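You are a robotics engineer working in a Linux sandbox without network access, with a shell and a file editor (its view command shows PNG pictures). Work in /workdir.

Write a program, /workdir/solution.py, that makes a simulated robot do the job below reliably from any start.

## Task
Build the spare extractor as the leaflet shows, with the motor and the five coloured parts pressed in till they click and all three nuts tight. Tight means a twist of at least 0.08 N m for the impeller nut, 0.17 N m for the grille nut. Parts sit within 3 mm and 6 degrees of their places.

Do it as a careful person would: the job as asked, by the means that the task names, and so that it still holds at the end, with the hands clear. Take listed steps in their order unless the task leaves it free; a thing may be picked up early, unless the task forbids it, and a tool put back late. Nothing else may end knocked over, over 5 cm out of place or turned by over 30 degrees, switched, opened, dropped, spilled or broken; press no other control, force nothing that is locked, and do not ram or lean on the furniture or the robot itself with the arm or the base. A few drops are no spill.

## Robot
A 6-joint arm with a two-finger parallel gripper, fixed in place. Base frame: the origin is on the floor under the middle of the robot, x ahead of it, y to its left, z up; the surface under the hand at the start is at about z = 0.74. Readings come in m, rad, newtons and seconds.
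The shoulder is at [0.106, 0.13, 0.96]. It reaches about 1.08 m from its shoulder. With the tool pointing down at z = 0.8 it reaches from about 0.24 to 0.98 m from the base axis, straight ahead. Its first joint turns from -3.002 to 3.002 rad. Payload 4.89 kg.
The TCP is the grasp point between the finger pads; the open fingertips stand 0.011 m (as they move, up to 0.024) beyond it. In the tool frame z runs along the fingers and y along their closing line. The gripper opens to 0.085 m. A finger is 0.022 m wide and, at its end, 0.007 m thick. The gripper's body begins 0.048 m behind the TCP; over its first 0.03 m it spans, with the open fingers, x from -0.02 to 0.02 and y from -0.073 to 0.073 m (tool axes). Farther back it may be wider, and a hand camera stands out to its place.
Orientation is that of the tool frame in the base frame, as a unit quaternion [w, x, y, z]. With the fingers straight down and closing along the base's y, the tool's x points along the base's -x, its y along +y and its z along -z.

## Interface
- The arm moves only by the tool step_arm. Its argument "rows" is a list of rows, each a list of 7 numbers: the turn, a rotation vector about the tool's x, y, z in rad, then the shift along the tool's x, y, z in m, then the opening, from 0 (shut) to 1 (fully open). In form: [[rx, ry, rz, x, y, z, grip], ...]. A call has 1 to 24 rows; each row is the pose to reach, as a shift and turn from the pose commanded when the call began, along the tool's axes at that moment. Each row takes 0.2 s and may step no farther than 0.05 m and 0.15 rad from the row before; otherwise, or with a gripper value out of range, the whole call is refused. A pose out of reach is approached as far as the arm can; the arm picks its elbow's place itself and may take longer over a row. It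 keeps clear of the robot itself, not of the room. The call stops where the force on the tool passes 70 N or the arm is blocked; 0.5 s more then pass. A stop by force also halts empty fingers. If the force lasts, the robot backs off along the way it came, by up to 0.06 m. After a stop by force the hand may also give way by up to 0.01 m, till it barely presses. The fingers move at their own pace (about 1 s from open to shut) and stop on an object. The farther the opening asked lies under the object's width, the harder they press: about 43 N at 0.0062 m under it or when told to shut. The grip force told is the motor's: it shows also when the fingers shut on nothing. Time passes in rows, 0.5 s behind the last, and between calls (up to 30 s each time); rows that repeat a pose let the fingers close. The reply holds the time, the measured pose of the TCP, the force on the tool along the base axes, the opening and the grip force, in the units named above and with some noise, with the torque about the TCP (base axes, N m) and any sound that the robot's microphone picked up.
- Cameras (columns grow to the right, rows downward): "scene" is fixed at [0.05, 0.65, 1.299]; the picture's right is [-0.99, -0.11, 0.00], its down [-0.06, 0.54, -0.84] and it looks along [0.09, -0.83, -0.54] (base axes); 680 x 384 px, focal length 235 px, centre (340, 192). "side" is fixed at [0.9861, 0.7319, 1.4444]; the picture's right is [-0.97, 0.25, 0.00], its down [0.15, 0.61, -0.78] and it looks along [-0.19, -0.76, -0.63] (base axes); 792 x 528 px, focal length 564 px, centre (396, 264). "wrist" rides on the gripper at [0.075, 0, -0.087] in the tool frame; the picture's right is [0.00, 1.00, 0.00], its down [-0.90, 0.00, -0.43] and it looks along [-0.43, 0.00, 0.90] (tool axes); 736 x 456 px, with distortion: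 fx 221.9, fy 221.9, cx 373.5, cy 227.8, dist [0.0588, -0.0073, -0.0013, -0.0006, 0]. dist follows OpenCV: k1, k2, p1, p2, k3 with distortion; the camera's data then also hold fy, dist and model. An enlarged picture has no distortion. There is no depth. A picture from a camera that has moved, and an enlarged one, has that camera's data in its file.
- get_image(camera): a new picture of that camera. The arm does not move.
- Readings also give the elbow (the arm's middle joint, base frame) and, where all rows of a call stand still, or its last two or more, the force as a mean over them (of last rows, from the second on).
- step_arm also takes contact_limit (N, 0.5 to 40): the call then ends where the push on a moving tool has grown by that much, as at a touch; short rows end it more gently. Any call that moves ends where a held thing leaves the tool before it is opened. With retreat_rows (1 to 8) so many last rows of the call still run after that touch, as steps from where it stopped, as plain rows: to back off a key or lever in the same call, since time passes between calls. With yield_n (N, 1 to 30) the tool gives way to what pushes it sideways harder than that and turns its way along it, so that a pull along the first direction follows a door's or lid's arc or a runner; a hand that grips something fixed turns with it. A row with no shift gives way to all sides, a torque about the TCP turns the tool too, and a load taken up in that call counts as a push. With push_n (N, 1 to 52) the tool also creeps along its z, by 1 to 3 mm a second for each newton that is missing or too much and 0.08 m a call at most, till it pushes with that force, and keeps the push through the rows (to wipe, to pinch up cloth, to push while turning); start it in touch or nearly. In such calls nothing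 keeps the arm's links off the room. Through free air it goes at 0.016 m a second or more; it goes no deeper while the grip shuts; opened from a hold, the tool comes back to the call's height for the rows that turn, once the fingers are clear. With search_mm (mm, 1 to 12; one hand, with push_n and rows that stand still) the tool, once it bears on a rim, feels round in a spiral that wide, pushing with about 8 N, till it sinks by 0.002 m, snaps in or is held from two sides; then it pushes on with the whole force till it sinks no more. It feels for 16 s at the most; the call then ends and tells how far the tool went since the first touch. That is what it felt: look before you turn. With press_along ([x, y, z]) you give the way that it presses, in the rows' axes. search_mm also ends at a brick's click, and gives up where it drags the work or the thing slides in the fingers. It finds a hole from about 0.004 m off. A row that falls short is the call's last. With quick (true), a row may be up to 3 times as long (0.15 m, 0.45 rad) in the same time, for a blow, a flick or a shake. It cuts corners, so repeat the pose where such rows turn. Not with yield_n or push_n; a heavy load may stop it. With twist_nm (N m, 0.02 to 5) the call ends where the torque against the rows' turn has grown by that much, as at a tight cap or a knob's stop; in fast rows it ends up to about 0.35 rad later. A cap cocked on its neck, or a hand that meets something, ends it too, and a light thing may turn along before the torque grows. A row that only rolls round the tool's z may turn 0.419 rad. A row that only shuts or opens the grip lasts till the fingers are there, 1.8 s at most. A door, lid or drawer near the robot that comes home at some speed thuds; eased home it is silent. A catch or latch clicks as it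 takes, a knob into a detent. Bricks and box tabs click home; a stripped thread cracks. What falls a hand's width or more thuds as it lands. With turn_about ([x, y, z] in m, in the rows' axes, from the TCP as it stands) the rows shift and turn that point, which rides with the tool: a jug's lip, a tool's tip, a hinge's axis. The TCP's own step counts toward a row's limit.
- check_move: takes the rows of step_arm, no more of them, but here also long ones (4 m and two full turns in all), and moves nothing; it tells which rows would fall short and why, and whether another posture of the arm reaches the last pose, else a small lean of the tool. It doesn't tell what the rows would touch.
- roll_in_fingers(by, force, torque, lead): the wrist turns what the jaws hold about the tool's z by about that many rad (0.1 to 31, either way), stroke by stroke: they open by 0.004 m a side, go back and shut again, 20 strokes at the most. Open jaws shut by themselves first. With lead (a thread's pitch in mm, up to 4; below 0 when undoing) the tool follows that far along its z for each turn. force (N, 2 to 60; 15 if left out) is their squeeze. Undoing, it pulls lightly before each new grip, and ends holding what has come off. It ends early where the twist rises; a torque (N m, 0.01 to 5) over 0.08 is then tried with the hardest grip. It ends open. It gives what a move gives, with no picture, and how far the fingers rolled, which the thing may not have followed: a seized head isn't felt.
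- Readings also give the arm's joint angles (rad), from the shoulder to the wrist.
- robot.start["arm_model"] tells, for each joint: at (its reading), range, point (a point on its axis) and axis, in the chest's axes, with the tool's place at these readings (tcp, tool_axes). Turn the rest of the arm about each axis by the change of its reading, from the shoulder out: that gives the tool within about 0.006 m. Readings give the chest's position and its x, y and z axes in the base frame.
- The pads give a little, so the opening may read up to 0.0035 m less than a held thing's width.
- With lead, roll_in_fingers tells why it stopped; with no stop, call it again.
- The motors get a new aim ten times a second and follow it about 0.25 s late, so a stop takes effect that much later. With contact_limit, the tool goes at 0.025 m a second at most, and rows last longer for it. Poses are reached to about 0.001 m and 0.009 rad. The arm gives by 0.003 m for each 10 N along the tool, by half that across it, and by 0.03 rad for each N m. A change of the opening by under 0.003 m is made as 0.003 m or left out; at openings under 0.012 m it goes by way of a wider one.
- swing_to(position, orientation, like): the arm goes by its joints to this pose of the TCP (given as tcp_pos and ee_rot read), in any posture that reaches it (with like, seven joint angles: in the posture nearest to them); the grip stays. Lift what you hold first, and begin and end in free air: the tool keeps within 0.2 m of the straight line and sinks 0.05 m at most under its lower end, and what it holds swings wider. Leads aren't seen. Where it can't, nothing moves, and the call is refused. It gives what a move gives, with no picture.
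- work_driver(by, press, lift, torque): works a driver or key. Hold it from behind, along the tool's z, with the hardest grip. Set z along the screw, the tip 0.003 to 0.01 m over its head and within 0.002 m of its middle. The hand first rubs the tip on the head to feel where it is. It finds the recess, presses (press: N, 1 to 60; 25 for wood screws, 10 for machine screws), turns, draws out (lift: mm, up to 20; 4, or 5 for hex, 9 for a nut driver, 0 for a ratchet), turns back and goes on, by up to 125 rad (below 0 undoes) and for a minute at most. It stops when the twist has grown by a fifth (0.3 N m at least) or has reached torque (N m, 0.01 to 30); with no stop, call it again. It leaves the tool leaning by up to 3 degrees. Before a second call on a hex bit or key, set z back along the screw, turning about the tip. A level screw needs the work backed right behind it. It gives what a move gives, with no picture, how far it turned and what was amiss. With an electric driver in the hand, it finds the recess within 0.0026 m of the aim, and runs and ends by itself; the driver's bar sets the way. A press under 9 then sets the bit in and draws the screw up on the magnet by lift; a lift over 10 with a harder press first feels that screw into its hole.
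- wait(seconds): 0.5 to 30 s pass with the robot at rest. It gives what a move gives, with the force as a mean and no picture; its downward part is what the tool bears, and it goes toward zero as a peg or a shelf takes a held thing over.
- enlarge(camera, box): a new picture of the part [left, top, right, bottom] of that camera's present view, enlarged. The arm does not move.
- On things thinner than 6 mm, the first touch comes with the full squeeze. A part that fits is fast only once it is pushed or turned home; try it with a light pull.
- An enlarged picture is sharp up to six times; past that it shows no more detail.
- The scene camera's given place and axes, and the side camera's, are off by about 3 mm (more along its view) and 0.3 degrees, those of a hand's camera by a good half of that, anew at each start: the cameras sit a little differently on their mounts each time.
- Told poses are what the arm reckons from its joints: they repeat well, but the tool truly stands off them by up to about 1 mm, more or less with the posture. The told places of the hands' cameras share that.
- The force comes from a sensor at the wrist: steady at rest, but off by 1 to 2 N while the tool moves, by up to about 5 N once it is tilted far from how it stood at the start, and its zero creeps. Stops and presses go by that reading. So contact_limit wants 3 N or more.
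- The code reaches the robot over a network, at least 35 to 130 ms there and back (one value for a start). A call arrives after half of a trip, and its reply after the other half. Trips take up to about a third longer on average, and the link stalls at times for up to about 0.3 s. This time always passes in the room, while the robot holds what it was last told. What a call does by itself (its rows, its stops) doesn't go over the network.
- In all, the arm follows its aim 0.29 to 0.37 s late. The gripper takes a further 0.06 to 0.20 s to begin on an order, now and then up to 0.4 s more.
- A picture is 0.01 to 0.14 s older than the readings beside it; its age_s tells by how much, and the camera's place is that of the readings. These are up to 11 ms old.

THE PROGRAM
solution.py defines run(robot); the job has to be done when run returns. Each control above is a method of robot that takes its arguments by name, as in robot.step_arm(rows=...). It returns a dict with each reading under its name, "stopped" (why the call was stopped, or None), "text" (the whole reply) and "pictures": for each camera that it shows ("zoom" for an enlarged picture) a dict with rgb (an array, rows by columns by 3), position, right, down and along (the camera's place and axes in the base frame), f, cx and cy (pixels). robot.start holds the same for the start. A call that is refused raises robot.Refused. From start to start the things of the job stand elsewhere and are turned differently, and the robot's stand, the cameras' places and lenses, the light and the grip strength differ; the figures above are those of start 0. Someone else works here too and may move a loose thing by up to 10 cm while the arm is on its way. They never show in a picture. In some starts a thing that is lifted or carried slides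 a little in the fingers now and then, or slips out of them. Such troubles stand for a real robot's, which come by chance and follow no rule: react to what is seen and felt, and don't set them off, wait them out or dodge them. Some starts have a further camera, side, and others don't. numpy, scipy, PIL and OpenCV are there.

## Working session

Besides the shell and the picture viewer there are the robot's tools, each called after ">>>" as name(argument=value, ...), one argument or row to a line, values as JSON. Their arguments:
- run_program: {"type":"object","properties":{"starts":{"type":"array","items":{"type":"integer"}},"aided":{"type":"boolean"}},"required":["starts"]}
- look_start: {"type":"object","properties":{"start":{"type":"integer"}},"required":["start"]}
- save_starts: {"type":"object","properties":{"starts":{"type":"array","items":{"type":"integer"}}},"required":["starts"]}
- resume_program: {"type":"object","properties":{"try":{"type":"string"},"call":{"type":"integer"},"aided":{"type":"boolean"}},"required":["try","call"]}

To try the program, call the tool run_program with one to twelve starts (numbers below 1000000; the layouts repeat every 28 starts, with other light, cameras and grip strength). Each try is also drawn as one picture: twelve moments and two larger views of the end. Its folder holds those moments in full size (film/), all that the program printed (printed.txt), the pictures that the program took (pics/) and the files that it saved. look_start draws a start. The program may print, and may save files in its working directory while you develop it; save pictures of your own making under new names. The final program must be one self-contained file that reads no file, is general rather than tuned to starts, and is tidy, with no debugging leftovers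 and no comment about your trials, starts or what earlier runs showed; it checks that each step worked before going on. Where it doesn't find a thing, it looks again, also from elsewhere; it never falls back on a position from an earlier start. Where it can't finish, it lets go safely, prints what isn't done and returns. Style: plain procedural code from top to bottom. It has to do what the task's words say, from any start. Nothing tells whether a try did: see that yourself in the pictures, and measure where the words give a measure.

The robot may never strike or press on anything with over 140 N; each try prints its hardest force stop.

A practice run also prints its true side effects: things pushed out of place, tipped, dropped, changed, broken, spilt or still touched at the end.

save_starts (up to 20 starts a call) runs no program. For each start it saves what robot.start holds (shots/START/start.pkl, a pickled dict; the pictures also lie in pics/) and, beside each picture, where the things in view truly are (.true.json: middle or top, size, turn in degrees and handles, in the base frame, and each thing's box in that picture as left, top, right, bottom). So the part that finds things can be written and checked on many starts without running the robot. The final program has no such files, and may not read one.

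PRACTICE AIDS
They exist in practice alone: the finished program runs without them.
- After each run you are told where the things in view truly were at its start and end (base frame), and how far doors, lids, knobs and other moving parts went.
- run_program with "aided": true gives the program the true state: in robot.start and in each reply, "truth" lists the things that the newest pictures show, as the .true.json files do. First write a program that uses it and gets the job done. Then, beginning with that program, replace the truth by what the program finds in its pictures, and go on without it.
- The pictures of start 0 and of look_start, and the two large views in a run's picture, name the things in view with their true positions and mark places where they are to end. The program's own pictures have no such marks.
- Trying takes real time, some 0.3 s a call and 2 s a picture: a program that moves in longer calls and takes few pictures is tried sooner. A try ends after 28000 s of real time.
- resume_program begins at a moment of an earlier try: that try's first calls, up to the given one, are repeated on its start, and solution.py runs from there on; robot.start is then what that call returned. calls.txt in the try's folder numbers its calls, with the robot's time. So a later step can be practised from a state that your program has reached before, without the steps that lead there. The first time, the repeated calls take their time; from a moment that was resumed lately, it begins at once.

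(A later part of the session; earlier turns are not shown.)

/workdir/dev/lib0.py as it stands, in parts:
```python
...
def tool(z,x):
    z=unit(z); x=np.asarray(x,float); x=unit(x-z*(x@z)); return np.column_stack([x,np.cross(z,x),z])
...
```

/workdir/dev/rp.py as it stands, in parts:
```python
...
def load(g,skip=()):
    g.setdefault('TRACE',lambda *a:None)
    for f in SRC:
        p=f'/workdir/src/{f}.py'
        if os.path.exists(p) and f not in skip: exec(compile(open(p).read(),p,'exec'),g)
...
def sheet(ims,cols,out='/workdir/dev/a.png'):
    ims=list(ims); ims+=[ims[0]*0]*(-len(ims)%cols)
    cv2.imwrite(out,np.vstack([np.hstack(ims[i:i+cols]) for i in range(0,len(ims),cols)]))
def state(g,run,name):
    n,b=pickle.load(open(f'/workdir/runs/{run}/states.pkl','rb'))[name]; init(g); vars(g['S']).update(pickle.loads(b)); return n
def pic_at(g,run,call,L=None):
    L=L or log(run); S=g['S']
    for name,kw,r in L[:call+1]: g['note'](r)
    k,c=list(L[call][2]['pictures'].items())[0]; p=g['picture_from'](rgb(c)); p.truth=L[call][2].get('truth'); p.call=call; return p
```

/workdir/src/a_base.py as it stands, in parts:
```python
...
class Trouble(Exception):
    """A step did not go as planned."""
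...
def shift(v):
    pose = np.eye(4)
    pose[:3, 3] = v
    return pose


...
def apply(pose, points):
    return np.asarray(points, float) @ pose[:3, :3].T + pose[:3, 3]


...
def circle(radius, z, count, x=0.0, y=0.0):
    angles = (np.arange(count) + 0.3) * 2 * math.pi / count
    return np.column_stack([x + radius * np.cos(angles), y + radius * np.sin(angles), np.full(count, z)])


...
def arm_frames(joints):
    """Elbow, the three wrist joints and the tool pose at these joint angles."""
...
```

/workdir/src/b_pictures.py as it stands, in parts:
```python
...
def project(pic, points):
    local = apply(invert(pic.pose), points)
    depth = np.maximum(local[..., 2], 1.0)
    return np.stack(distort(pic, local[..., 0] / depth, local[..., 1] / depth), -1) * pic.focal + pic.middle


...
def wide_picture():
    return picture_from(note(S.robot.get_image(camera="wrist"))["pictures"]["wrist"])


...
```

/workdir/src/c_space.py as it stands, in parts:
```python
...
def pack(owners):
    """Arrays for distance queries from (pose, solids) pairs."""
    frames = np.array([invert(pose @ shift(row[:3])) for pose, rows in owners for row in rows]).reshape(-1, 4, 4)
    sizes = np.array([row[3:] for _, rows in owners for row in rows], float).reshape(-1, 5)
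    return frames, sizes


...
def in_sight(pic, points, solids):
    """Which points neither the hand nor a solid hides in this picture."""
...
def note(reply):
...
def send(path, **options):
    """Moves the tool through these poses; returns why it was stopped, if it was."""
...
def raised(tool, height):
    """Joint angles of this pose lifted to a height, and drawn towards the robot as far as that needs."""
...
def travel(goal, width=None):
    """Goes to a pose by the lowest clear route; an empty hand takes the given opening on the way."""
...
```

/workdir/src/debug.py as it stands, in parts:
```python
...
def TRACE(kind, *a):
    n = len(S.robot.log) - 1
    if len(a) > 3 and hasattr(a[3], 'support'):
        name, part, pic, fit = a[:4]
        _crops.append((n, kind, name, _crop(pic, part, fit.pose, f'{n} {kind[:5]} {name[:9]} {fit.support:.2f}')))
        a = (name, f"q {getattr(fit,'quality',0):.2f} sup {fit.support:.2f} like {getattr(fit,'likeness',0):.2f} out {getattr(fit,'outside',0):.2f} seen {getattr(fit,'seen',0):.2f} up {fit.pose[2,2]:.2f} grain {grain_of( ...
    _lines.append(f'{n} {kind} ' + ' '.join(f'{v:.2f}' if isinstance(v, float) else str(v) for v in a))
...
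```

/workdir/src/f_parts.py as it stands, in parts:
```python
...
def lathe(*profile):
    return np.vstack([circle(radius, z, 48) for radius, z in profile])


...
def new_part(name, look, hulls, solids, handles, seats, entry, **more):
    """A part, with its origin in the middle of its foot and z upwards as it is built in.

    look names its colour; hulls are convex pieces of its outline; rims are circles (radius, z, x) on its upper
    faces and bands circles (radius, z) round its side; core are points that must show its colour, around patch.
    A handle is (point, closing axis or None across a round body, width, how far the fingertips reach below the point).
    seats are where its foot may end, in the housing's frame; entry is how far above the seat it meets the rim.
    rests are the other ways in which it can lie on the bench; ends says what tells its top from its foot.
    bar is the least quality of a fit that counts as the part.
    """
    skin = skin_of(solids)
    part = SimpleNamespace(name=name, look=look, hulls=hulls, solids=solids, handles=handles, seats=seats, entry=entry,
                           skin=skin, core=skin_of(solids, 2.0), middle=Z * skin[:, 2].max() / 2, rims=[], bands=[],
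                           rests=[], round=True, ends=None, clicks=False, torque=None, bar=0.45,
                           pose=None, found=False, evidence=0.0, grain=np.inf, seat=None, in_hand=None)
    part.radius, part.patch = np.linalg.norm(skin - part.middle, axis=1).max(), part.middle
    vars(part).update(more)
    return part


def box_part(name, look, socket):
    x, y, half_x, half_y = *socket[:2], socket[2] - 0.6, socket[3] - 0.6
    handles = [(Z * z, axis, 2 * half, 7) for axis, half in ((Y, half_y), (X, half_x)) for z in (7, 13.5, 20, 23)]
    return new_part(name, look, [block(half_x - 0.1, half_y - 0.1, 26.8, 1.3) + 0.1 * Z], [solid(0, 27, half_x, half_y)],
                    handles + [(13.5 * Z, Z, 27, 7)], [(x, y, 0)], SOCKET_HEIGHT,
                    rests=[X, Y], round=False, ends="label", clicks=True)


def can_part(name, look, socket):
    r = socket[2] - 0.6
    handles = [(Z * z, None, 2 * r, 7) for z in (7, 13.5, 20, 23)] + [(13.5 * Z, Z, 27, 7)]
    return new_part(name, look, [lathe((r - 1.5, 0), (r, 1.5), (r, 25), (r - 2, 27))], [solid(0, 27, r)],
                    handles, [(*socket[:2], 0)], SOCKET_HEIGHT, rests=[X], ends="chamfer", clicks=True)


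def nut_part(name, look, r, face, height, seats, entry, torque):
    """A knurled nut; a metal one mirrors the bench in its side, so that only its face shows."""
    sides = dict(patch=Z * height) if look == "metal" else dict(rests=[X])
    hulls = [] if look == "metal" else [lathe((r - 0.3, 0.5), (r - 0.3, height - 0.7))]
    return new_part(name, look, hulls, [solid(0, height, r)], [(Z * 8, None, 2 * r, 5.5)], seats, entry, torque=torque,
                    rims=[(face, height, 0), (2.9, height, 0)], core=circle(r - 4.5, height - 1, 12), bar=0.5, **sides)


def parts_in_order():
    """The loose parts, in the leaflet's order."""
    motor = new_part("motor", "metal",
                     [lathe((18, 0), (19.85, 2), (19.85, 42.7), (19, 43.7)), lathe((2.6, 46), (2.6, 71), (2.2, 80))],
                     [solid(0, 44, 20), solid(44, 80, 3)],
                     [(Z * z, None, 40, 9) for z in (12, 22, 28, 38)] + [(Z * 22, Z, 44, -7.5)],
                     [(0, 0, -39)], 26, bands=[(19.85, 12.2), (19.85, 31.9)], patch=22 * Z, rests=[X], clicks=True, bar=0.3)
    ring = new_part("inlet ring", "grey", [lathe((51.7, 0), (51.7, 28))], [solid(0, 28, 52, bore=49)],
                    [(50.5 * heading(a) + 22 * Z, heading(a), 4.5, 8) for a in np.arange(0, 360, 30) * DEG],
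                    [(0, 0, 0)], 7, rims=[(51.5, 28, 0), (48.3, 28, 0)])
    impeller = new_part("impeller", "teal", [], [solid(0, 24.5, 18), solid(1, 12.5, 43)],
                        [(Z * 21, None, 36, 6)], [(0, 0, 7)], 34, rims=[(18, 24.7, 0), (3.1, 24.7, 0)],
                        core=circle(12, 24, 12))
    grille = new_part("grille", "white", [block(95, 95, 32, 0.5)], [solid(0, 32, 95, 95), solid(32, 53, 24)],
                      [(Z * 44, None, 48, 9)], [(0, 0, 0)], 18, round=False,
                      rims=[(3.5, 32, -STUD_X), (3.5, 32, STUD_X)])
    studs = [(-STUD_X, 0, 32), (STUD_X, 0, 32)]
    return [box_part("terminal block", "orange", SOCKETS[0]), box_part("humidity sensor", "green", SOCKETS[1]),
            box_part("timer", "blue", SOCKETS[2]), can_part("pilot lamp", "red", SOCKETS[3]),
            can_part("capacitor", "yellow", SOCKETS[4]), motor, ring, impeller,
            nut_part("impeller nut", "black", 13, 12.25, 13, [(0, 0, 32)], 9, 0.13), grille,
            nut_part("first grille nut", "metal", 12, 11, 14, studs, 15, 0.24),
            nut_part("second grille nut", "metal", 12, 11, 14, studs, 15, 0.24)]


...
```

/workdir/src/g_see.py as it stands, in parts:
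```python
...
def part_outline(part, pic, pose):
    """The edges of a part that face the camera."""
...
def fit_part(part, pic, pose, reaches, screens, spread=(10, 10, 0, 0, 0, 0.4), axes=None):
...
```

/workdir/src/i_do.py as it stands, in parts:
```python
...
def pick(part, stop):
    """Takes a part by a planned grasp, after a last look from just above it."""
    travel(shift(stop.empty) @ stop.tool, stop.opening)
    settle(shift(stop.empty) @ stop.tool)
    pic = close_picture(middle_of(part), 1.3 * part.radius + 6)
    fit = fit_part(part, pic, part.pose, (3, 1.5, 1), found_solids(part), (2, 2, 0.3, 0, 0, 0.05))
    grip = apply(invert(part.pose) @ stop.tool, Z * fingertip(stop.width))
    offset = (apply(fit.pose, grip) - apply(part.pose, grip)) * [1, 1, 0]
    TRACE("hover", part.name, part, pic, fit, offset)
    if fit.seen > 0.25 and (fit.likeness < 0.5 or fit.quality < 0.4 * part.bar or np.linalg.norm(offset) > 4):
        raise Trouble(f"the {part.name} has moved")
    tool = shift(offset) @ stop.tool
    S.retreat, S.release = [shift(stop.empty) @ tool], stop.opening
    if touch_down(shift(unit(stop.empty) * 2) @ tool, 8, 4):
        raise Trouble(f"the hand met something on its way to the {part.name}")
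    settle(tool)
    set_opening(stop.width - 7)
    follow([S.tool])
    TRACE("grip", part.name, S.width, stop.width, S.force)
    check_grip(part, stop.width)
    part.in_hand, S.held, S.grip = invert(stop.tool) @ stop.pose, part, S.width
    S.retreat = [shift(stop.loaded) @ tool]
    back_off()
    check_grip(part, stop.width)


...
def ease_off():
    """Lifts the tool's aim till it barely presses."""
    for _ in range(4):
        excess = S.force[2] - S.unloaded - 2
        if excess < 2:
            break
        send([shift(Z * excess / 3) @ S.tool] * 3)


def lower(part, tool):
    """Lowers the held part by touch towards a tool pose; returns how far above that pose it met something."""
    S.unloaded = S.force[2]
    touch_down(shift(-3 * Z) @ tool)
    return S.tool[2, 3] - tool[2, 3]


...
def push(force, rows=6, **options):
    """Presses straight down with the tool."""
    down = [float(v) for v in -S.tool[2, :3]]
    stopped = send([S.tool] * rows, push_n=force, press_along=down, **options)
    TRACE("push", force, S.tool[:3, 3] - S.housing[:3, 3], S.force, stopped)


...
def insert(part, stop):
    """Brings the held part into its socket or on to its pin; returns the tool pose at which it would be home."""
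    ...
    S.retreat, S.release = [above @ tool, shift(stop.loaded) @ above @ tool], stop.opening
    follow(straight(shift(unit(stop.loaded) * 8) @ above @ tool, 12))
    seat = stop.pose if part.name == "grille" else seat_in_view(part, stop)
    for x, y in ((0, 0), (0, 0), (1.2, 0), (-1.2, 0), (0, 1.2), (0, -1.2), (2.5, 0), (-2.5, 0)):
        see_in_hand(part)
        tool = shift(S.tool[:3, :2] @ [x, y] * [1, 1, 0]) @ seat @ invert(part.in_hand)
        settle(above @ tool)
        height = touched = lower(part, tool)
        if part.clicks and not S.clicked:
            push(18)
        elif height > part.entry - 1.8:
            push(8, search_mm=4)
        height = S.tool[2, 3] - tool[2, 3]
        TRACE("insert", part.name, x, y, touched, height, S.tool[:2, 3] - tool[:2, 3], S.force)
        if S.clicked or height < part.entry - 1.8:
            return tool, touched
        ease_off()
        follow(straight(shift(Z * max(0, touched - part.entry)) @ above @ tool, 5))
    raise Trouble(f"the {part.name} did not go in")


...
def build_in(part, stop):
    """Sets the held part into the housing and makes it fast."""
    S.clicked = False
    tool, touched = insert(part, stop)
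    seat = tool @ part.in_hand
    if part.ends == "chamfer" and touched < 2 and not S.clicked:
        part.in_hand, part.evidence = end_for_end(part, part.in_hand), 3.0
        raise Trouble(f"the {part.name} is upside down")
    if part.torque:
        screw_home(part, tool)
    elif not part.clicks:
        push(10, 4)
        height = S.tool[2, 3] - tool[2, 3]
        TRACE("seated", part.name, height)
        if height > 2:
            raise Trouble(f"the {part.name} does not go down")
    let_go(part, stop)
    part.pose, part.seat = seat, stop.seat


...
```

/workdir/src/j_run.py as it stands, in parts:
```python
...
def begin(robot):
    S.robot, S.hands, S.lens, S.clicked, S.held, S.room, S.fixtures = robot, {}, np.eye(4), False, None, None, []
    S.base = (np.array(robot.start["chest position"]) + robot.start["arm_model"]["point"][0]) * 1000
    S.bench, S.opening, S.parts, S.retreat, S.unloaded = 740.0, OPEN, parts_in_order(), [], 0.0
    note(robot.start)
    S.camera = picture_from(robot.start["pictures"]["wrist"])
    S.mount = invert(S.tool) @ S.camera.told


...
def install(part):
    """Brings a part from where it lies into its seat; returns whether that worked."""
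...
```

```bash
cd /workdir; for r in 021_start10 021_start5; do awk '$1>=565' runs/$r/trace.txt | grep -E 'impeller|TROUB|push|setdown' | grep -vE 'identify|nut|loose' | sed -E 's/ (like|out|seen|up|grain) [-0-9.]+//g' | cut -c1-150 | tail -n +2| head -22; done; grep -E 'insert|push' runs/021_start5/trace.txt | tail -22 | head -8
```

```text
568 seat impeller sup 0.87 share 0.42 [ 0.18  0.24 -0.03]
569 firm impeller q 0.77 sup 0.77 err [ 0.33 -1.2  -0.47] [0.11 0.01 0.03] [ 0.02  0.41 -0.  ] 70
574 insert impeller 0 0 23.33 23.33 [ 0.27 -0.24] [1.1 0.2 0.2]
575 push 10 [-0.13  0.19 67.98] [ 0.5 -0.3  9.3] None
575 seated impeller 23.23
575 TROUBLE the impeller does not go down
580 firm impeller q 0.73 sup 0.73 err [-0.15 -1.21  0.18] [0.41 0.03 0.04] [ 0.01  0.69 -0.  ] 77
587 setdown impeller -0.04
592 move impeller 0.00 -1.00 36 50 (0, 0, 7) [ 0.  0. 32.] [ 0.  0. 32.]
598 hover impeller q 0.77 sup 0.77 err [-0.78 -1.48 -0.37] [-0.38  0.23 -0.  ]
605 grip impeller 34.70 36 [ 0.6  0.6 -0.1]
608 firm impeller q 0.70 sup 0.71 err [-0.06 -1.48  0.56] [-0.8  -0.14 -0.02] [-0.   -0.05 -0.  ] 82
611 seat impeller sup 0.87 share 0.45 [0.06 0.11 0.03]
612 firm impeller q 0.74 sup 0.75 err [-0.25 -1.07  0.96] [ 0.07 -0.17  0.01] [ 0.02  0.09 -0.  ] 69
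617 insert impeller 0 0 22.74 22.74 [ 0.88 -0.35] [1.  1.3 0.2]
618 push 10 [ 0.17 -0.01 67.48] [-1.4  0.9 10.4] None
618 seated impeller 22.74
618 TROUBLE the impeller does not go down
623 firm impeller q 0.75 sup 0.75 err [-0.84 -1.    0.45] [-0.35 -0.07  0.  ] [ 0.01  0.06 -0.01] 70
630 setdown impeller -0.53
635 move impeller 0.00 -1.00 36 50 (0, 0, 7) [ 0.  0. 32.] [ 0.  0. 32.]
641 hover impeller q 0.76 sup 0.76 err [-0.33 -1.38 -0.32] [ 0.15 -0.01 -0.  ]
576 push 30 [ 0.79 -0.34 28.88] [-4.1  2.4 29.1] None
609 push 8 [16.49 49.76 37.98] [-4.1 -4.2  9.2] None
610 push 10 [16.59 49.76 37.98] [-6.  -5.7  9.7] None
617 move impeller 0.00 -1.00 36 50 (0, 0, 7) [ 0.  0. 32.] [ 0.  0. 32.]
623 hover impeller q 0.74 sup 0.74 err [-0.14 -0.81 -0.76] [-0.16  0.43 -0.  ]
630 grip impeller 35.60 36 [-1.3 -1.1  0.7]
633 firm impeller q 0.62 sup 0.62 err [-0.17 -0.98 -1.12] [-0.18 -0.22  0.01] [-0.01  0.32 -0.  ] 112
636 seat impeller sup 0.80 share 0.40 [-0.12 -0.09  0.1 ]
637 firm impeller q 0.66 sup 0.66 err [ 0.11 -0.51 -1.  ] [-0.06 -0.21  0.02] [ 0.01  0.35 -0.  ] 100
642 insert impeller 0 0 23.23 23.23 [0.16 0.67] [-0.4 -0.1  1.1]
643 push 10 [-0.11  1.26 68.08] [-2.   0.9  9.3] None
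643 seated impeller 23.23
643 TROUBLE the impeller does not go down
650 firm impeller q 0.72 sup 0.72 err [-0.1  -1.02 -0.88] [ 0.05 -0.11  0.02] [-0.    0.27 -0.  ] 82
657 setdown impeller 0.41
662 move impeller 0.00 -1.00 36 50 (0, 0, 7) [ 0.  0. 32.] [ 0.  0. 32.]
668 hover impeller q 0.78 sup 0.78 err [-0.21 -0.45 -0.79] [-0.33 -0.56 -0.  ]
675 grip impeller 36.00 36 [-1.  -0.6  0.6]
678 firm impeller q 0.57 sup 0.57 err [ 0.   -1.01 -1.  ] [ 0.21 -0.28  0.03] [ 0.01  0.44 -0.01] 121
681 seat impeller sup 0.79 share 0.43 [-0.08 -0.1  -0.  ]
682 firm impeller q 0.67 sup 0.67 err [ 0.33 -0.67 -0.36] [ 0.38 -0.27  0.03] [0.01 0.41 0.01] 96
687 insert impeller 0 0 31.69 31.69 [-0.05  0.25] [-1.1 -0.2  0.4]
331 push 30 [-2.21 96.16 50.18] [-7.8  2.4 30.6] None
390 push 18 [-52.91  53.76  36.98] [-4.   2.  17.5] None
390 insert pilot lamp 0 0 7.93 -0.07 [0.12 0.64] [-4.   2.  17.5]
460 push 18 [ -0.91 -95.04  41.38] [-4.3  1.4 17.9] None
460 insert capacitor 0 0 7.12 4.62 [0.34 0.17] [-4.3  1.4 17.9]
472 push 20 [  3.79 -90.64  55.78] [-2.3 -0.7 19.3] None
473 push 30 [  3.79 -90.54  51.18] [-4.9  0.  29.9] None
564 push 18 [-0.01  0.76 36.28] [-9.   2.7 15.7] None
```

```bash
cd /workdir; tail -c 2300 runs/012_start10/printed.txt | cut -c1-260; python - <<'E'
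import sys; sys.path.insert(0,'/workdir/dev'); import rp, numpy as np, cv2
ims=[]
for run,calls in (('021_start10',(471,477,487,555,565,568)),):
    L=rp.log(run)
    for c in calls:
        while not L[c][2].get('pictures'): c-=1
        im=cv2.imread(list(L[c][2]['pictures'].values())[0]['file']); h,w=im.shape[:2]
        ims.append(cv2.resize(im[:, (w-h)//2:(w+h)//2],(456,456)))
rp.sheet(ims,3)
E
```

```text
 0.] ['mean force: [0.83, 0.6, 0.29]']
{'name': 'inlet ring', 'centre': [0.703, -0.231, 0.804], 'size': [0.104, 0.104, 0.028], 'yaw': -34.0, 'tilt': 0, 'foot_top_z': [0.79, 0.819]}
stopped stopped in row 1: the force on the tool changed by as much as was asked; the commanded pose now lies on the row's line, as far along as the tool got
touch t 618.0 p [0.5801, 0.2, 0.8351] F [0.4, 0.6, 0.6] T [-0.1, 0.09, 0.02] w 0.0043 33.3 e [0. 0. 0.] [0. 0. 0.] ["stopped in row 1: the force on the tool changed by as much as was asked; the commanded pose now lies on the row's line, as far along as the too
dz [-0.1        -0.1        -0.72209077]
push t 619.9 p [0.5801, 0.2001, 0.8351] F [-2.0, 0.8, 9.8] T [-0.14, 0.13, 0.0] w 0.0043 33.3 e [0.  0.1 0. ] [-0.0028  0.      0.    ] ['mean force: [-2.31, 0.17, 10.72]']
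dz [-0.1         0.         -0.72209077]
{'name': 'inlet ring', 'centre': [0.531, 0.2, 0.813], 'size': [0.104, 0.104, 0.028], 'yaw': -79.0, 'tilt': 0, 'foot_top_z': [0.799, 0.827]}
===== impeller
at t 632.4 p [0.6098, 0.0256, 0.7775] F [0.6, 0.6, -0.1] T [-0.07, 0.07, 0.01] w 0.0508 0.1 e [-1.2   0.6  -0.22] [-0.     0.002 -0.   ] []
imp t 634.4 p [0.6098, 0.0256, 0.7777] F [0.4, 0.7, -0.1] T [-0.08, 0.05, 0.0] w 0.0347 21.1 e [-1.2   0.6  -0.02] [-0.     0.002 -0.   ] ['mean force: [0.44, 0.56, -0.05]']
{'name': 'fan impeller', 'centre': [0.611, 0.024, 0.803], 'size': [0.085, 0.086, 0.025], 'yaw': -106.0, 'tilt': 0, 'foot_top_z': [0.79, 0.815]}
stopped stopped in row 2: the force on the tool changed by as much as was asked; the commanded pose now lies on the row's line, as far along as the tool got
touch t 644.9 p [0.5293, 0.2001, 0.8442] F [0.1, 0.2, 0.9] T [-0.02, 0.02, 0.01] w 0.0347 21.6 e [0. 0. 0.] [0. 0. 0.] ["stopped in row 2: the force on the tool changed by as much as was asked; the commanded pose now lies on the row's line, as far along as the
dz [-0.4         0.          4.47747314]
push t 646.8 p [0.5293, 0.2001, 0.8442] F [-2.8, -0.4, 13.0] T [-0.03, 0.12, 0.02] w 0.0347 21.8 e [0. 0. 0.] [ 0.    -0.002  0.   ] ['mean force: [-2.35, -0.51, 10.86]']
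dz [-0.4         0.          4.47747314]
{'name': 'fan impeller', 'centre': [0.53, 0.198, 0.819], 'size': [0.085, 0.086, 0.025], 'yaw': -105.0, 'tilt': 1, 'foot_top_z': [0.806, 0.832]}
```

View /workdir/dev/a.png

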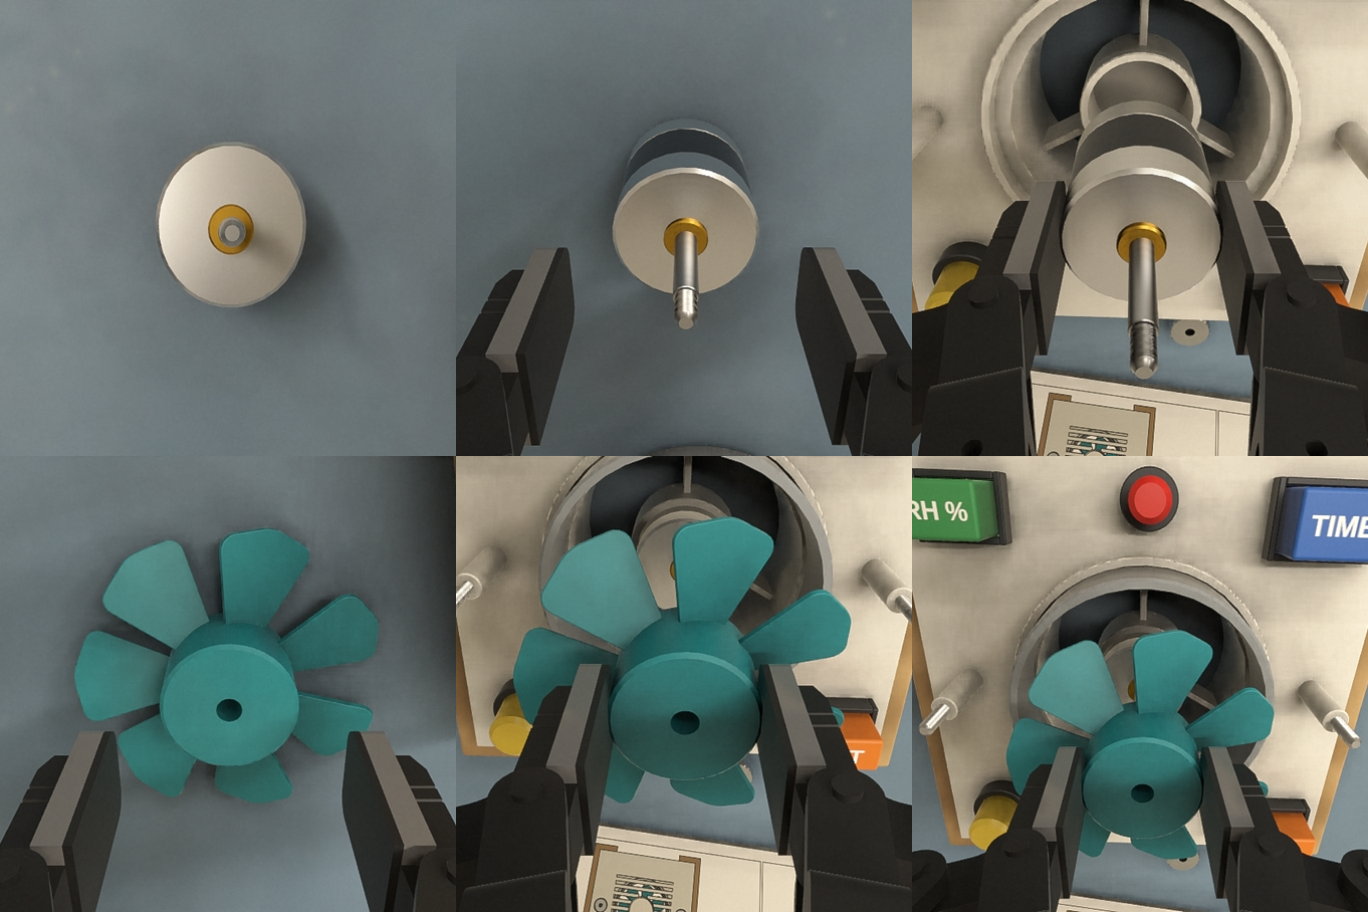

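```bash
cd /workdir; cat > dev/mkresume.py <<'E'
"""usage: mkresume.py RUN STATE -> builds solution.py that resumes from that saved state; prints call"""
import sys,pickle,base64,zlib,os
st=pickle.load(open(f'/workdir/runs/{sys.argv[1]}/states.pkl','rb'))
if len(sys.argv)<3: print({k:v[0] for k,v in st.items()}); sys.exit()
n,b=st[sys.argv[2]]
open('/workdir/src/y_resume.py','w').write(f'''

import pickle, base64, zlib
def run(robot):
    old = pickle.loads(zlib.decompress(base64.b64decode({base64.b64encode(zlib.compress(b))!r})))
    vars(S).update(old); S.robot, S.hands, S.parts = robot, {{}}, parts_in_order()
    for a, b in zip(S.parts, old["parts"]):
        a.pose, a.found, a.evidence, a.seat, a.in_hand = b.pose, b.found, b.evidence, b.seat, b.in_hand
    note(robot.start); S.camera = wide_picture()
    first = [p.name for p in S.parts].index({sys.argv[2].rstrip("0123456789")!r})
    for part in S.parts[first:]:
        if not install(part):
            print("Not done:", part.name); break
    else:
        print("done")
    travel(arm_frames(raised(S.tool, S.bench + 300))[-1])
''')
os.system('cd /workdir; ./build.sh a_base.py b_pictures.py c_space.py d_housing.py e_bench.py f_parts.py g_see.py h_plan.py i_do.py j_run.py y_resume.py debug.py')
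print('call',n)
E
cat > dev/overlay.py <<'E'
import sys; sys.path.insert(0,'/workdir/dev'); import rp, numpy as np, cv2, pickle
def setup():
    g={}; rp.load(g); return g
def case(g,run,state,call,index,held=None,L=None):
    """picture at call, with the state's parts; held = pose guess by in_hand from the planner"""
    S=g['S']; rp.state(g,run,state); old=S.parts; S.parts=g['parts_in_order']()
    for a,b in zip(S.parts,old): a.pose,a.found,a.seat,a.in_hand=b.pose,b.found,b.seat,b.in_hand
    return rp.pic_at(g,run,call,L), S.parts[index]
E
python dev/mkresume.py 021_start5; python - <<'E'
import sys; sys.path.insert(0,'/workdir/dev'); from overlay import *
g=setup(); globals().update(g); ims=[]
for run,calls in (('021_start5',(589,603)),('021_start10',(523,537))):
    L=rp.log(run)
    for c in calls:
        pic,part=case(g,run,'impeller0',c,6,L=L)
        if c==calls[0]:
            _,p0=case(g,run,'inlet ring0',c,6,L=L); pose=p0.pose; S.held=None
        else: pose=pic.tool@part.in_hand; S.held=part
        fit=fit_part(part,pic,pose,(3,1.5,1,0.7),pack([]),(2,2,0.3,0.003,0.003,0))
        im=pic.rgb[...,::-1].clip(0,255).astype(np.uint8).copy()
        pts,_=part_outline(part,pic,fit.pose); P=apply(fit.pose,pts); ok=in_sight(pic,P,pack([]))
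        for p in project(pic,P[ok]): cv2.circle(im,(int(round(p[0])),int(round(p[1]))),1,(255,0,255),-1)
        ims.append(im[:,90:-90]); print(fit.support,fit.misfit,len(pts))
rp.sheet(ims,2)
E
```

```text
{'terminal block0': 48, 'terminal block1': 73, 'terminal block2': 102, 'humidity sensor0': 150, 'humidity sensor1': 181, 'humidity sensor2': 211, 'timer0': 257, 'timer1': 288, 'pilot lamp0': 335, 'pilot lamp1': 364, 'capacitor0': 403, 'capacitor1': 431, 'motor0': 478, 'motor1': 506, 'motor2': 535, 'inlet ring0': 580, 'impeller0': 614, 'impeller1': 659, 'impeller2': 704, 'impeller3': 747}
0.7436500481656034 254.6439678761802 253
0.728999117790274 211.09027191399358 251
0.8036274360820851 207.69619216763434 253
0.7472298852046653 200.47598105342837 251
```

View /workdir/dev/a.png

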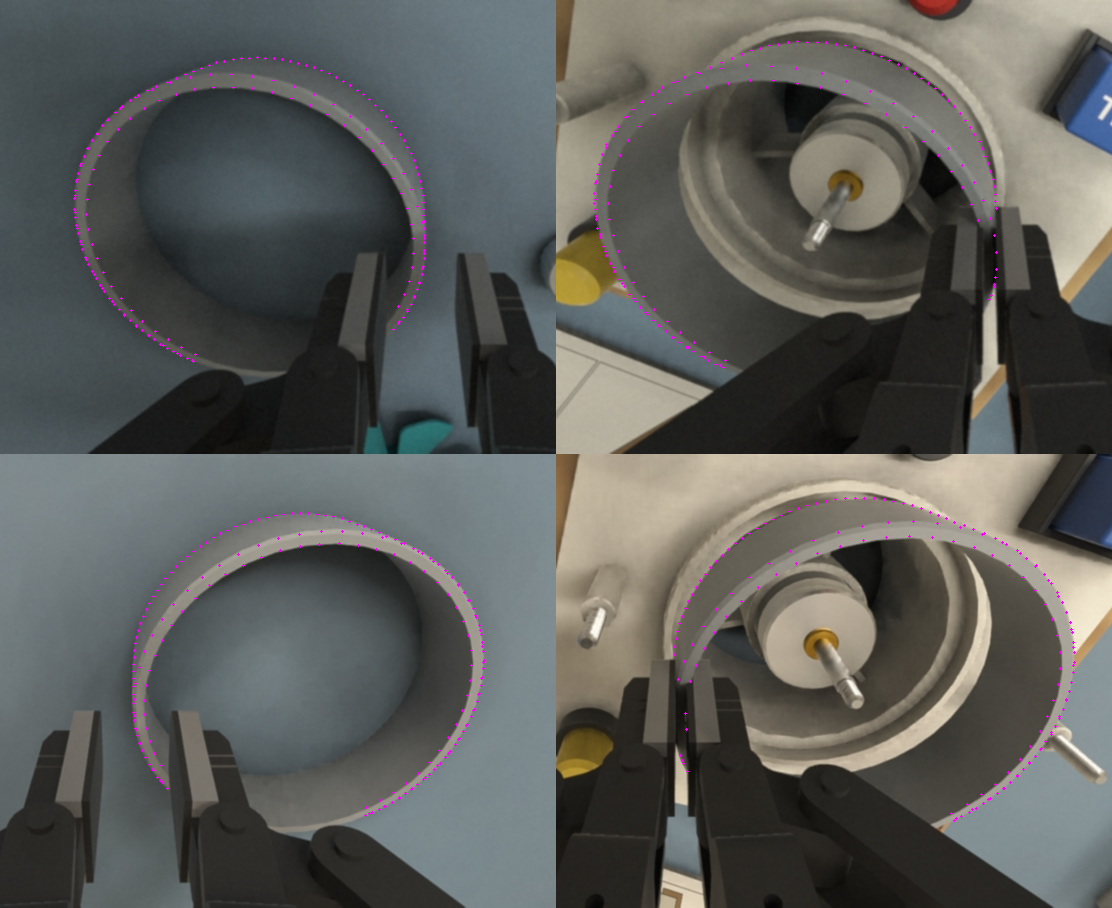

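```bash
cd /workdir; cat > /tmp/scan.py <<'E'
import sys; sys.path.insert(0,'/workdir/dev'); from overlay import *
g=setup(); globals().update(g)
def cases(index,spec):
    out=[]
    for run,state,call,held in spec:
        pic,part=case(g,run,state,call,index,L=LOG[run]); out.append((pic,pic.tool@part.in_hand if held else part.pose,S.bench_chroma,S.bench))
    return out
LOG={r:rp.log(r) for r in('021_start5','021_start10')}
def score(part,C,show=False):
    r=[]
    for pic,pose,ch,b in C:
        S.bench_chroma=ch
        f=fit_part(part,pic,pose,(3,1.5,1,0.7),pack([]),(2,2,0.6,0.006,0.006,0)); r.append((f.support,f.pose[2,3]-pose[2,3]))
    r=np.array(r)
    if show: print(r.T.round(2))
    return r[:,0].mean()-0.03*np.mean(abs(r[:,1]))
def tune(build,p,C,steps):
    p=np.array(p,float); best=score(build(p),C,True)
    for st in steps:
        for i in range(len(p)):
            for s in (st,-st):
                while True:
                    q=p.copy(); q[i]+=s; v=score(build(q),C)
                    if v>best+0.002: p,best=q,v
                    else: break
    score(build(p),C,True); print(p.round(2),round(best,3))
def ring(p):
    r=parts_in_order()[6]; r.hulls=[lathe((p[0],p[1]),(p[0],p[2]))]; r.rims=[(p[3],p[4],0),(p[5],p[4],0)]; return r
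tune(ring,[51.7,0,28,51.5,28,48.3],cases(6,[('021_start5','inlet ring0',589,0),('021_start5','impeller0',603,1),('021_start5','impeller0',599,1),('021_start10','inlet ring0',523,0),('021_start10','impeller0',537,1),('021_start10','impeller0',533,1)]),(0.4,0.2))
def imp(p):
    r=parts_in_order()[7]; r.rims=[(p[0],p[1],0),(p[2],p[3],0)]; return r
C=cases(7,[('021_start5','impeller0',623,0),('021_start5','impeller1',637,1),('021_start5','impeller1',633,1),('021_start10','impeller0',555,0),('021_start10','impeller1',569,1),('021_start10','impeller1',565,1)])
tune(imp,[18,24.7,3.1,24.7],C,(0.4,0.2)); tune(imp,[17,25,3.1,25],C,(0.4,0.2));  tune(imp,[18,24,3.1,25],C,(0.4,0.2))
def mot(p):
    r=parts_in_order()[5]; r.rims=[(p[0],p[1],0),(p[2],p[3],0)]; return r
tune(mot,[19,44,6,45.5],cases(5,[('021_start5','motor2',544,0),('021_start5','inlet ring0',554,1),('021_start5','inlet ring0',558,1),('021_start10','motor1',477,0),('021_start10','inlet ring0',487,1),('021_start10','inlet ring0',491,1)]),(0.4,0.2))
E
python /tmp/scan.py
```

```text
[[ 0.75  0.73  0.73  0.81  0.75  0.79]
 [-0.01  0.05 -0.01 -0.02  0.33  0.31]]
[[0.79 0.75 0.77 0.84 0.74 0.81]
 [0.24 0.28 0.19 0.22 0.55 0.54]]
[51.7  0.  27.6 51.5 28.  48.3] 0.772
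[[ 0.78  0.73  0.76  0.78  0.78  0.76]
 [-0.51 -0.16 -0.1  -0.47  0.08  0.05]]
[[ 0.92  0.88  0.88  0.92  0.89  0.89]
 [-0.1   0.21  0.15 -0.04  0.47  0.35]]
[18.  23.7  3.3 24.9] 0.889
[[0.69 0.9  0.9  0.65 0.87 0.89]
 [0.59 0.51 0.29 0.67 0.71 0.65]]
[[0.71 0.91 0.92 0.67 0.91 0.93]
 [0.46 0.42 0.17 0.51 0.59 0.52]]
[17.  25.2  3.3 25. ] 0.828
[[ 0.89  0.84  0.87  0.87  0.86  0.87]
 [-0.19  0.14  0.17 -0.16  0.39  0.32]]
[[ 0.91  0.88  0.88  0.91  0.9   0.89]
 [-0.25  0.07  0.05 -0.19  0.31  0.22]]
[18.  24.   3.3 25.2] 0.89
[[ 0.7   0.76  0.74  0.7   0.78  0.76]
 [ 0.15 -0.3  -0.25  0.1  -0.06  0.23]]
[[ 0.72  0.77  0.75  0.71  0.79  0.77]
 [ 0.09 -0.26 -0.18  0.09 -0.03  0.27]]
[19.  44.   6.2 44.7] 0.748
```

```bash
cd /workdir; python - <<'E'
import sys; sys.path.insert(0,'/workdir/dev'); from ed import sub
f='f_parts.py'
sub(f,'rims=[(18, 24.7, 0), (3.1, 24.7, 0)]','rims=[(18, 24, 0), (3.3, 25, 0)]')
sub(f,'lathe((51.7, 0), (51.7, 28))','lathe((51.7, 0), (51.7, 27.6))')
sub(f,'''[(0, 0, -39)], 26, bands=[(19.85, 12.2), (19.85, 31.9)], patch=22 * Z, rests=[X], clicks=True, bar=0.3)''','''[(0, 0, -39)], 26, bands=[(19.85, 12.2), (19.85, 31.9)], rims=[(19, 44, 0), (6.2, 45, 0)],
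                     patch=22 * Z, rests=[X], clicks=True, bar=0.3, snug=3.5)''')
sub(f,'torque=None, bar=0.45,','torque=None, bar=0.45, snug=2.0,')
sub(f,'rests=[X, Y], round=False, ends="label", clicks=True)','rests=[X, Y], round=False, ends="label", clicks=True, snug=6.8)')
sub(f,'rests=[X], ends="chamfer", clicks=True)','rests=[X], ends="chamfer", clicks=True, snug=6.8)')
sub(f,'bar=0.5, **sides)','bar=0.5,\n                    snug=min(entry - 1.5, 9), **sides)')
sub(f,'''how far above the seat it meets the rim.
''','''how far above the seat it meets the rim,
    and under the height snug it has gone in.
''')
f='i_do.py'
sub(f,'''        if part.clicks and not S.clicked:
            push(18)
        elif height > part.entry - 1.8:
            push(8, search_mm=4)
        height = S.tool[2, 3] - tool[2, 3]
        TRACE("insert", part.name, x, y, touched, height, S.tool[:2, 3] - tool[:2, 3], S.force)
        if S.clicked or height < part.entry - 1.8:
            return tool, touched
        ease_off()
''','''        if part.ends and not S.clicked:
            push(18)
            height = S.tool[2, 3] - tool[2, 3]
        before = np.inf
        while not part.ends and part.snug < height < before - 1:
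            push(8, search_mm=4)
            before, height = height, S.tool[2, 3] - tool[2, 3]
        ease_off()
        TRACE("insert", part.name, x, y, touched, height, S.tool[:2, 3] - tool[:2, 3], S.force)
        if S.clicked or height < part.snug:
            return shift((S.tool - tool)[:3, 3] * [1, 1, 0]) @ tool, touched
''')
sub(f,'''        excess = S.force[2] - S.unloaded - 2
        if excess < 2:
            break
        send([shift(Z * excess / 3) @ S.tool] * 3)
''','''        excess = S.force - S.unloaded
        excess[2] = max(0, excess[2] - 2)
        if np.linalg.norm(excess) < 2.5:
            break
        send([shift(excess * [0.08, 0.08, 0.33]) @ S.tool] * 3)
''')
sub(f,'S.unloaded = S.force[2]','S.unloaded = S.force')
sub(f,'''    elif not part.clicks:
        push(10, 4)
        height = S.tool[2, 3] - tool[2, 3]
        TRACE("seated", part.name, height)
        if height > 2:
            raise Trouble(f"the {part.name} does not go down")
''','')
sub(f,'''    height = S.tool[2, 3] - tool[2, 3]
    ease_off()
    S.held = None
''','''    height = S.tool[2, 3] - tool[2, 3]
    S.held = None
''')
sub(f,'''    S.retreat, S.release = [shift(stop.empty) @ tool], stop.opening
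    if touch_down''','''    S.retreat, S.release, S.unloaded = [shift(stop.empty) @ tool], stop.opening, S.force
    if touch_down''')
sub('j_run.py','parts_in_order(), [], 0.0','parts_in_order(), [], np.zeros(3)')
E
python dev/mkresume.py 021_start5 impeller0; cat > dev/tr.sh <<'E'
#!/bin/bash
# usage: tr.sh RUN REGEX
grep -E "$2" /workdir/runs/$1/trace.txt | sed -E 's/ (out|up|grain) [-0-9.]+//g; s/ +/ /g; s/\[ /[/g; s/ \]/]/g' | cut -c1-${3:-160}
E
chmod +x dev/tr.sh
```

```text
1733 /workdir/solution.py
call 614
```

>>> resume_program(
  try="021_start5",
  call=614,
  aided=true,
)

```text
start 5: the program ran to its end; ended at 2030 s after 280 calls; force stops 0; side effects: none; picture: runs/022_start5/film.png
truly, at the start (base frame, m): inlet ring middle [0.581, -0.565, 0.754], turned -112.0 degrees; fan impeller middle [0.706, -0.633, 0.752], turned -144.0 degrees; fan grille middle [1.117, -0.158, 0.766], turned -44.0 degrees; timer module middle [0.599, -0.405, 0.751], turned 13.0 degrees; humidity sensor middle [0.623, -0.456, 0.749], turned -146.0 degrees; terminal block middle [0.666, -0.379, 0.748], turned 124.0 degrees; motor capacitor middle [0.962, -0.047, 0.75], turned 15.0 degrees; pilot lamp middle [0.862, 0.001, 0.747], turned 45.0 degrees; fan motor middle [0.76, -0.441, 0.76], turned -75.0 degrees; impeller nut middle [0.572, -0.347, 0.746], turned 5.0 degrees; grille nut middle [0.829, -0.133, 0.747], turned 73.0 degrees; grille nut middle [0.668, -0.502, 0.747], turned -46.0 degrees
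truly, at the end (base frame, m): inlet ring middle [0.87, -0.303, 0.813], turned -88.0 degrees; fan impeller middle [0.869, -0.306, 0.819], turned -111.0 degrees; fan grille middle [0.869, -0.304, 0.825], turned -135.0 degrees; timer module middle [0.867, -0.208, 0.812], turned 45.0 degrees; humidity sensor middle [0.772, -0.303, 0.813], turned 45.0 degrees; terminal block middle [0.966, -0.31, 0.812], turned -135.0 degrees; motor capacitor middle [0.87, -0.4, 0.812], turned 113.0 degrees; pilot lamp middle [0.817, -0.251, 0.813], turned 111.0 degrees; fan motor middle [0.87, -0.304, 0.8], turned 111.0 degrees; impeller nut middle [0.87, -0.304, 0.838], turned 24.0 degrees; grille nut middle [0.923, -0.251, 0.839], turned 63.0 degrees; grille nut middle [0.816, -0.358, 0.839], turned -57.0 degrees; extractor fan leaflet middle [1.059, -0.567, 0.873], turned -141.0 degrees
done
calls 281 pictures 39 robot time 2029.6 cpu 6
```

```bash
cd /workdir; dev/tr.sh 022_start5 'firm|loose|hover|seat |insert|roll|top |TROUB|STOP|HEARD|setdown'
```

```text
10 hover impeller q 0.88 sup 0.88 like 1.00 seen 1.00 err [-0.31 -0.31 -0.82] [-0.1 -0.2 -0.]
20 firm impeller q 0.74 sup 0.74 like 1.00 seen 1.00 err [-0.89 -0.27 -0.21] [-0.37 -0.32 0.02] [0.01 0.27 0.01] 87
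20 loose impeller q 0.86 sup 0.86 like 1.00 seen 1.00 err [-0.8 -0.04 -0.05] [-0.44 -0.56 0.18] [0.02 0.42 0.] 52
23 seat impeller sup 0.83 share 0.41 [0.03 -0.07 -0.03]
24 firm impeller q 0.89 sup 0.89 like 1.00 seen 1.00 err [-1.02 0.26 0.4] [0.09 -0.25 0.01] [0.03 0.07 -0.] 43
24 loose impeller q 0.90 sup 0.90 like 1.00 seen 1.00 err [-1.08 0.43 0.57] [-0.06 -0.35 0.18] [0.03 -0.07 -0.] 37
30 STOPPED stopped in row 6: it sank and bears again, or is held from two sides; the commanded pose is now the measured one
31 STOPPED stopped in row 6: it sank and bears again, or is held from two sides; the commanded pose is now the measured one
31 insert impeller 0 0 20.87 9.87 [-1.02 -0.48] [0.3 -0.4 1.5]
33 firm impeller q 0.91 sup 0.91 like 1.00 seen 1.00 err [-0.7 0.17 0.69] [-0.2 0.07 -0.02] [0.02 -0.06 -0.] 35
33 loose impeller q 0.92 sup 0.92 like 1.00 seen 1.00 err [-0.42 -0.08 0.26] [0.17 0.11 -0.45] [0.03 0.31 -0.] 31
39 STOPPED stopped in row 6: it sank and bears again, or is held from two sides; the commanded pose is now the measured one
40 STOPPED stopped in row 6: it sank and bears again, or is held from two sides; the commanded pose is now the measured one
40 insert impeller 0 0 22.28 15.48 [-1.23 -0.22] [-0.4 -0.3 0.2]
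42 firm impeller q 0.89 sup 0.89 like 1.00 seen 1.00 err [-1.24 0.57 0.37] [-0.52 -0.08 -0.01] [0.03 0.29 -0.01] 41
42 loose impeller q 0.90 sup 0.90 like 1.00 seen 1.00 err [-0.86 0.35 -0.08] [-0.08 -0.12 -0.46] [0.03 0.89 -0.01] 36
48 STOPPED stopped in row 6: it sank and bears again, or is held from two sides; the commanded pose is now the measured one
49 STOPPED stopped in row 6: it sank and bears again, or is held from two sides; the commanded pose is now the measured one
50 STOPPED stopped in row 6: it sank and bears again, or is held from two sides; the commanded pose is now the measured one
51 STOPPED stopped in row 6: it sank and bears again, or is held from two sides; the commanded pose is now the measured one
51 insert impeller 1.20 0 31.10 5.00 [0.52 -1.66] [0.5 0.2 0.5]
53 firm impeller q 0.91 sup 0.91 like 1.00 seen 1.00 err [-0.46 -0.23 0.24] [0.17 0.06 -0.03] [0.02 -0.5 0.] 38
53 loose impeller q 0.92 sup 0.92 like 1.00 seen 1.00 err [0. -0.6 -0.47] [0.75 0.09 -0.75] [0.03 -0.17 -0.] 32
59 STOPPED stopped in row 6: it sank and bears again, or is held from two sides; the commanded pose is now the measured one
60 STOPPED stopped in row 6: it sank and bears again, or is held from two sides; the commanded pose is now the measured one
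60 insert impeller -1.20 0 22.12 12.72 [-2.09 0.45] [-0.3 -1.6 0.6]
62 firm impeller q 0.89 sup 0.89 like 1.00 seen 1.00 err [-0.83 -0.37 0.14] [-0.04 -0.15 -0.01] [0.03 -0.09 -0.] 44
62 loose impeller q 0.91 sup 0.91 like 1.00 seen 1.00 err [-0.54 -0.47 -0.21] [0.25 -0.23 -0.36] [0.03 0.14 -0.] 37
68 STOPPED stopped in row 6: it sank and bears again, or is held from two sides; the commanded pose is now the measured one
69 STOPPED stopped in row 6: it sank and bears again, or is held from two sides; the commanded pose is now the measured one
70 STOPPED stopped in row 6: it sank and bears again, or is held from two sides; the commanded pose is now the measured one
71 STOPPED stopped in row 6: it sank and bears again, or is held from two sides; the commanded pose is now the measured one
71 insert impeller 0 1.20 31.22 2.72 [-1.4 -1.74] [0. 0.2 1.9]
73 firm impeller q 0.89 sup 0.89 like 1.00 seen 1.00 err [-0.37 0.19 0.22] [-0.43 -0.09 -0.03] [0.02 -0.38 -0.01] 43
73 loose impeller q 0.92 sup 0.92 like 1.00 seen 1.00 err [-0.03 0.03 -0.33] [-0.06 -0.16 -0.58] [0.03 -0.28 -0.] 33
79 STOPPED stopped in row 6: it sank and bears again, or is held from two sides; the commanded pose is now the measured one
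80 STOPPED stopped in row 6: it sank and bears again, or is held from two sides; the commanded pose is now the measured one
80 insert impeller 0 -1.20 21.85 -0.95 [1.17 -0.23] [-0.7 -0.4 1.6]
91 hover impeller nut q 0.73 sup 0.73 like 1.00 seen 1.00 err [0.17 0.99 -0.98] [-0.03 -0.59 -0.]
101 firm impeller nut q 0.72 sup 0.72 like 1.00 seen 1.00 err [1.36 0.62 -1.83] [0.34 -0.33 0.11] [0.02 0.9 -0.] 249
101 loose impeller nut q 0.74 sup 0.74 like 1.00 seen 1.00 err [-1.52 2.25 2.18] [-2.97 -0.32 4.12] [0.05 -1.97 -0.01] 247
104 seat impeller nut sup 0.82 share 0.49 [-0.23 -0.3 0.]
105 firm impeller nut q 0.20 sup 0.72 like 0.28 seen 1.00 err [1.42 0.86 -1.46] [0.09 -0.45 0.06] [0. 0.53 0.02] 234
105 loose impeller nut q 0.15 sup 0.61 like 0.25 seen 1.00 err [2.53 0.52 -3.64] [1.2 -0.69 -2.14] [0.1 -29.68 -0.04] 326
110 insert impeller nut 0 0 6.05 6.05 [-0.2 0.05] [-0.4 -1.2 1.1]
111 roll impeller nut 18.33 3.71 [-0.6 -0.8 5.25] None
116 roll impeller nut 18.33 1.38 [0.5 -0.5 1.15] None
121 STOPPED the twist at the wrist rose to the torque asked for
121 roll impeller nut 0.66 1.29 [-0.2 0.3 1.55] the twist at the wrist rose to the torque asked for
131 top impeller nut 0.24
137 hover grille q 0.83 sup 0.84 like 0.99 seen 0.65 err [0.26 1.01 -1.36] [0.79 -0.03 0.]
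146 firm grille q 0.71 sup 0.81 like 0.88 seen 0.68 err [0.78 0.47 -1.01] [0.05 -0.09 -0.18] [0.02 -0.16 0.12] 101
146 loose grille q 0.79 sup 0.92 like 0.86 seen 0.68 err [-0.07 0.94 -1.86] [-0.03 -0.07 -1.47] [0.15 -0.11 0.09] 57
153 setdown grille 0.28
163 hover grille q 0.84 sup 0.86 like 0.98 seen 0.87 err [0.23 -0.1 -2.11] [-0.68 0.24 0.]
174 firm grille q 0.37 sup 0.48 like 0.77 seen 0.73 err [0.79 0.13 -0.83] [0.64 -0.04 -0.31] [0.05 -0.41 -0.07] 197
174 loose grille q 0.66 sup 0.86 like 0.77 seen 0.72 err [0.5 0.16 -1.92] [0.52 -0.31 -1.41] [0.02 0.07 0.03] 65
177 firm grille q 0.63 sup 0.83 like 0.76 seen 0.72 err [-0.07 0.61 -1.87] [-0.11 0.05 0.15] [-0.05 0.09 0.] 77
177 loose grille q 0.64 sup 0.84 like 0.76 seen 0.72 err [-0.05 0.65 -1.77] [-0.07 0.04 0.26] [-0.06 0.07 0.03] 71
182 insert grille 0 0 1.46 1.46 [-0.04 0.14] [-0.9 -0.4 0.4]
193 hover first grille nut q 0.90 sup 0.98 like 1.00 seen 1.00 err [-0.07 1.01 -0.82] [0.03 -0.28 0.]
203 firm first grille nut q 0.85 sup 0.92 like 1.00 seen 1.00 err [0.95 1.31 -1.04] [-0.56 -0.28 -0.02] [0.01 -0.01 0.] 25
203 loose first grille nut q 0.86 sup 0.93 like 1.00 seen 1.00 err [1.15 1.27 -1.28] [-0.36 -0.32 -0.26] [0.01 0.24 -0.] 12
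206 seat first grille nut sup 0.00 share 0.00 [0. -0. 0.]
207 firm first grille nut q 0.80 sup 0.91 like 1.00 seen 1.00 err [0.01 0.91 -1.42] [0.27 -0.21 0.01] [0.01 0.11 -0.] 28
207 loose first grille nut q 0.81 sup 0.91 like 1.00 seen 1.00 err [0.09 0.91 -1.49] [0.35 -0.25 -0.06] [0.01 0.32 0.] 24
212 insert first grille nut 0 0 6.51 6.51 [-0.41 0.11] [-0.3 -0.5 1.]
213 roll first grille nut 18.33 4.18 [0.5 -0.2 4.31] None
218 roll first grille nut 18.33 1.84 [2.5 0.3 2.81] None
220 STOPPED the twist at the wrist rose to the torque asked for
220 roll first grille nut 0.68 1.76 [0.3 -0.1 1.91] the twist at the wrist rose to the torque asked for
230 top first grille nut 0.84
239 hover second grille nut q 0.95 sup 0.97 like 1.00 seen 1.00 err [0.09 0.86 -0.8] [-0.34 -0.36 0.]
249 firm second grille nut q 0.92 sup 0.92 like 1.00 seen 1.00 err [0.72 0.89 -1.12] [0.02 -0.39 -0.] [0. -0.04 0.] 40
249 loose second grille nut q 0.93 sup 0.93 like 1.00 seen 1.00 err [0.88 0.87 -1.3] [0.17 -0.47 -0.18] [0. 0.12 0.] 26
252 seat second grille nut sup 0.00 share 0.00 [0. 0. 0.]
253 firm second grille nut q 0.91 sup 0.91 like 1.00 seen 1.00 err [0.48 0.9 -0.85] [-0.62 0.03 -0.03] [0. -0.02 0.] 26
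253 loose second grille nut q 0.92 sup 0.92 like 1.00 seen 1.00 err [0.83 0.68 -1.34] [-0.21 0.03 -0.52] [0.01 0.49 -0.] 23
258 insert second grille nut 0 0 6.54 6.54 [0.18 -0.28] [-1.2 -1. 1.]
259 roll second grille nut 18.33 4.20 [0.4 -0.1 5.84] None
264 roll second grille nut 18.33 1.87 [0.4 0.1 2.84] None
269 STOPPED the twist at the wrist rose to the torque asked for
269 roll second grille nut 1.38 1.69 [0.1 -0.9 1.24] the twist at the wrist rose to the torque asked for
279 top second grille nut 0.74
```

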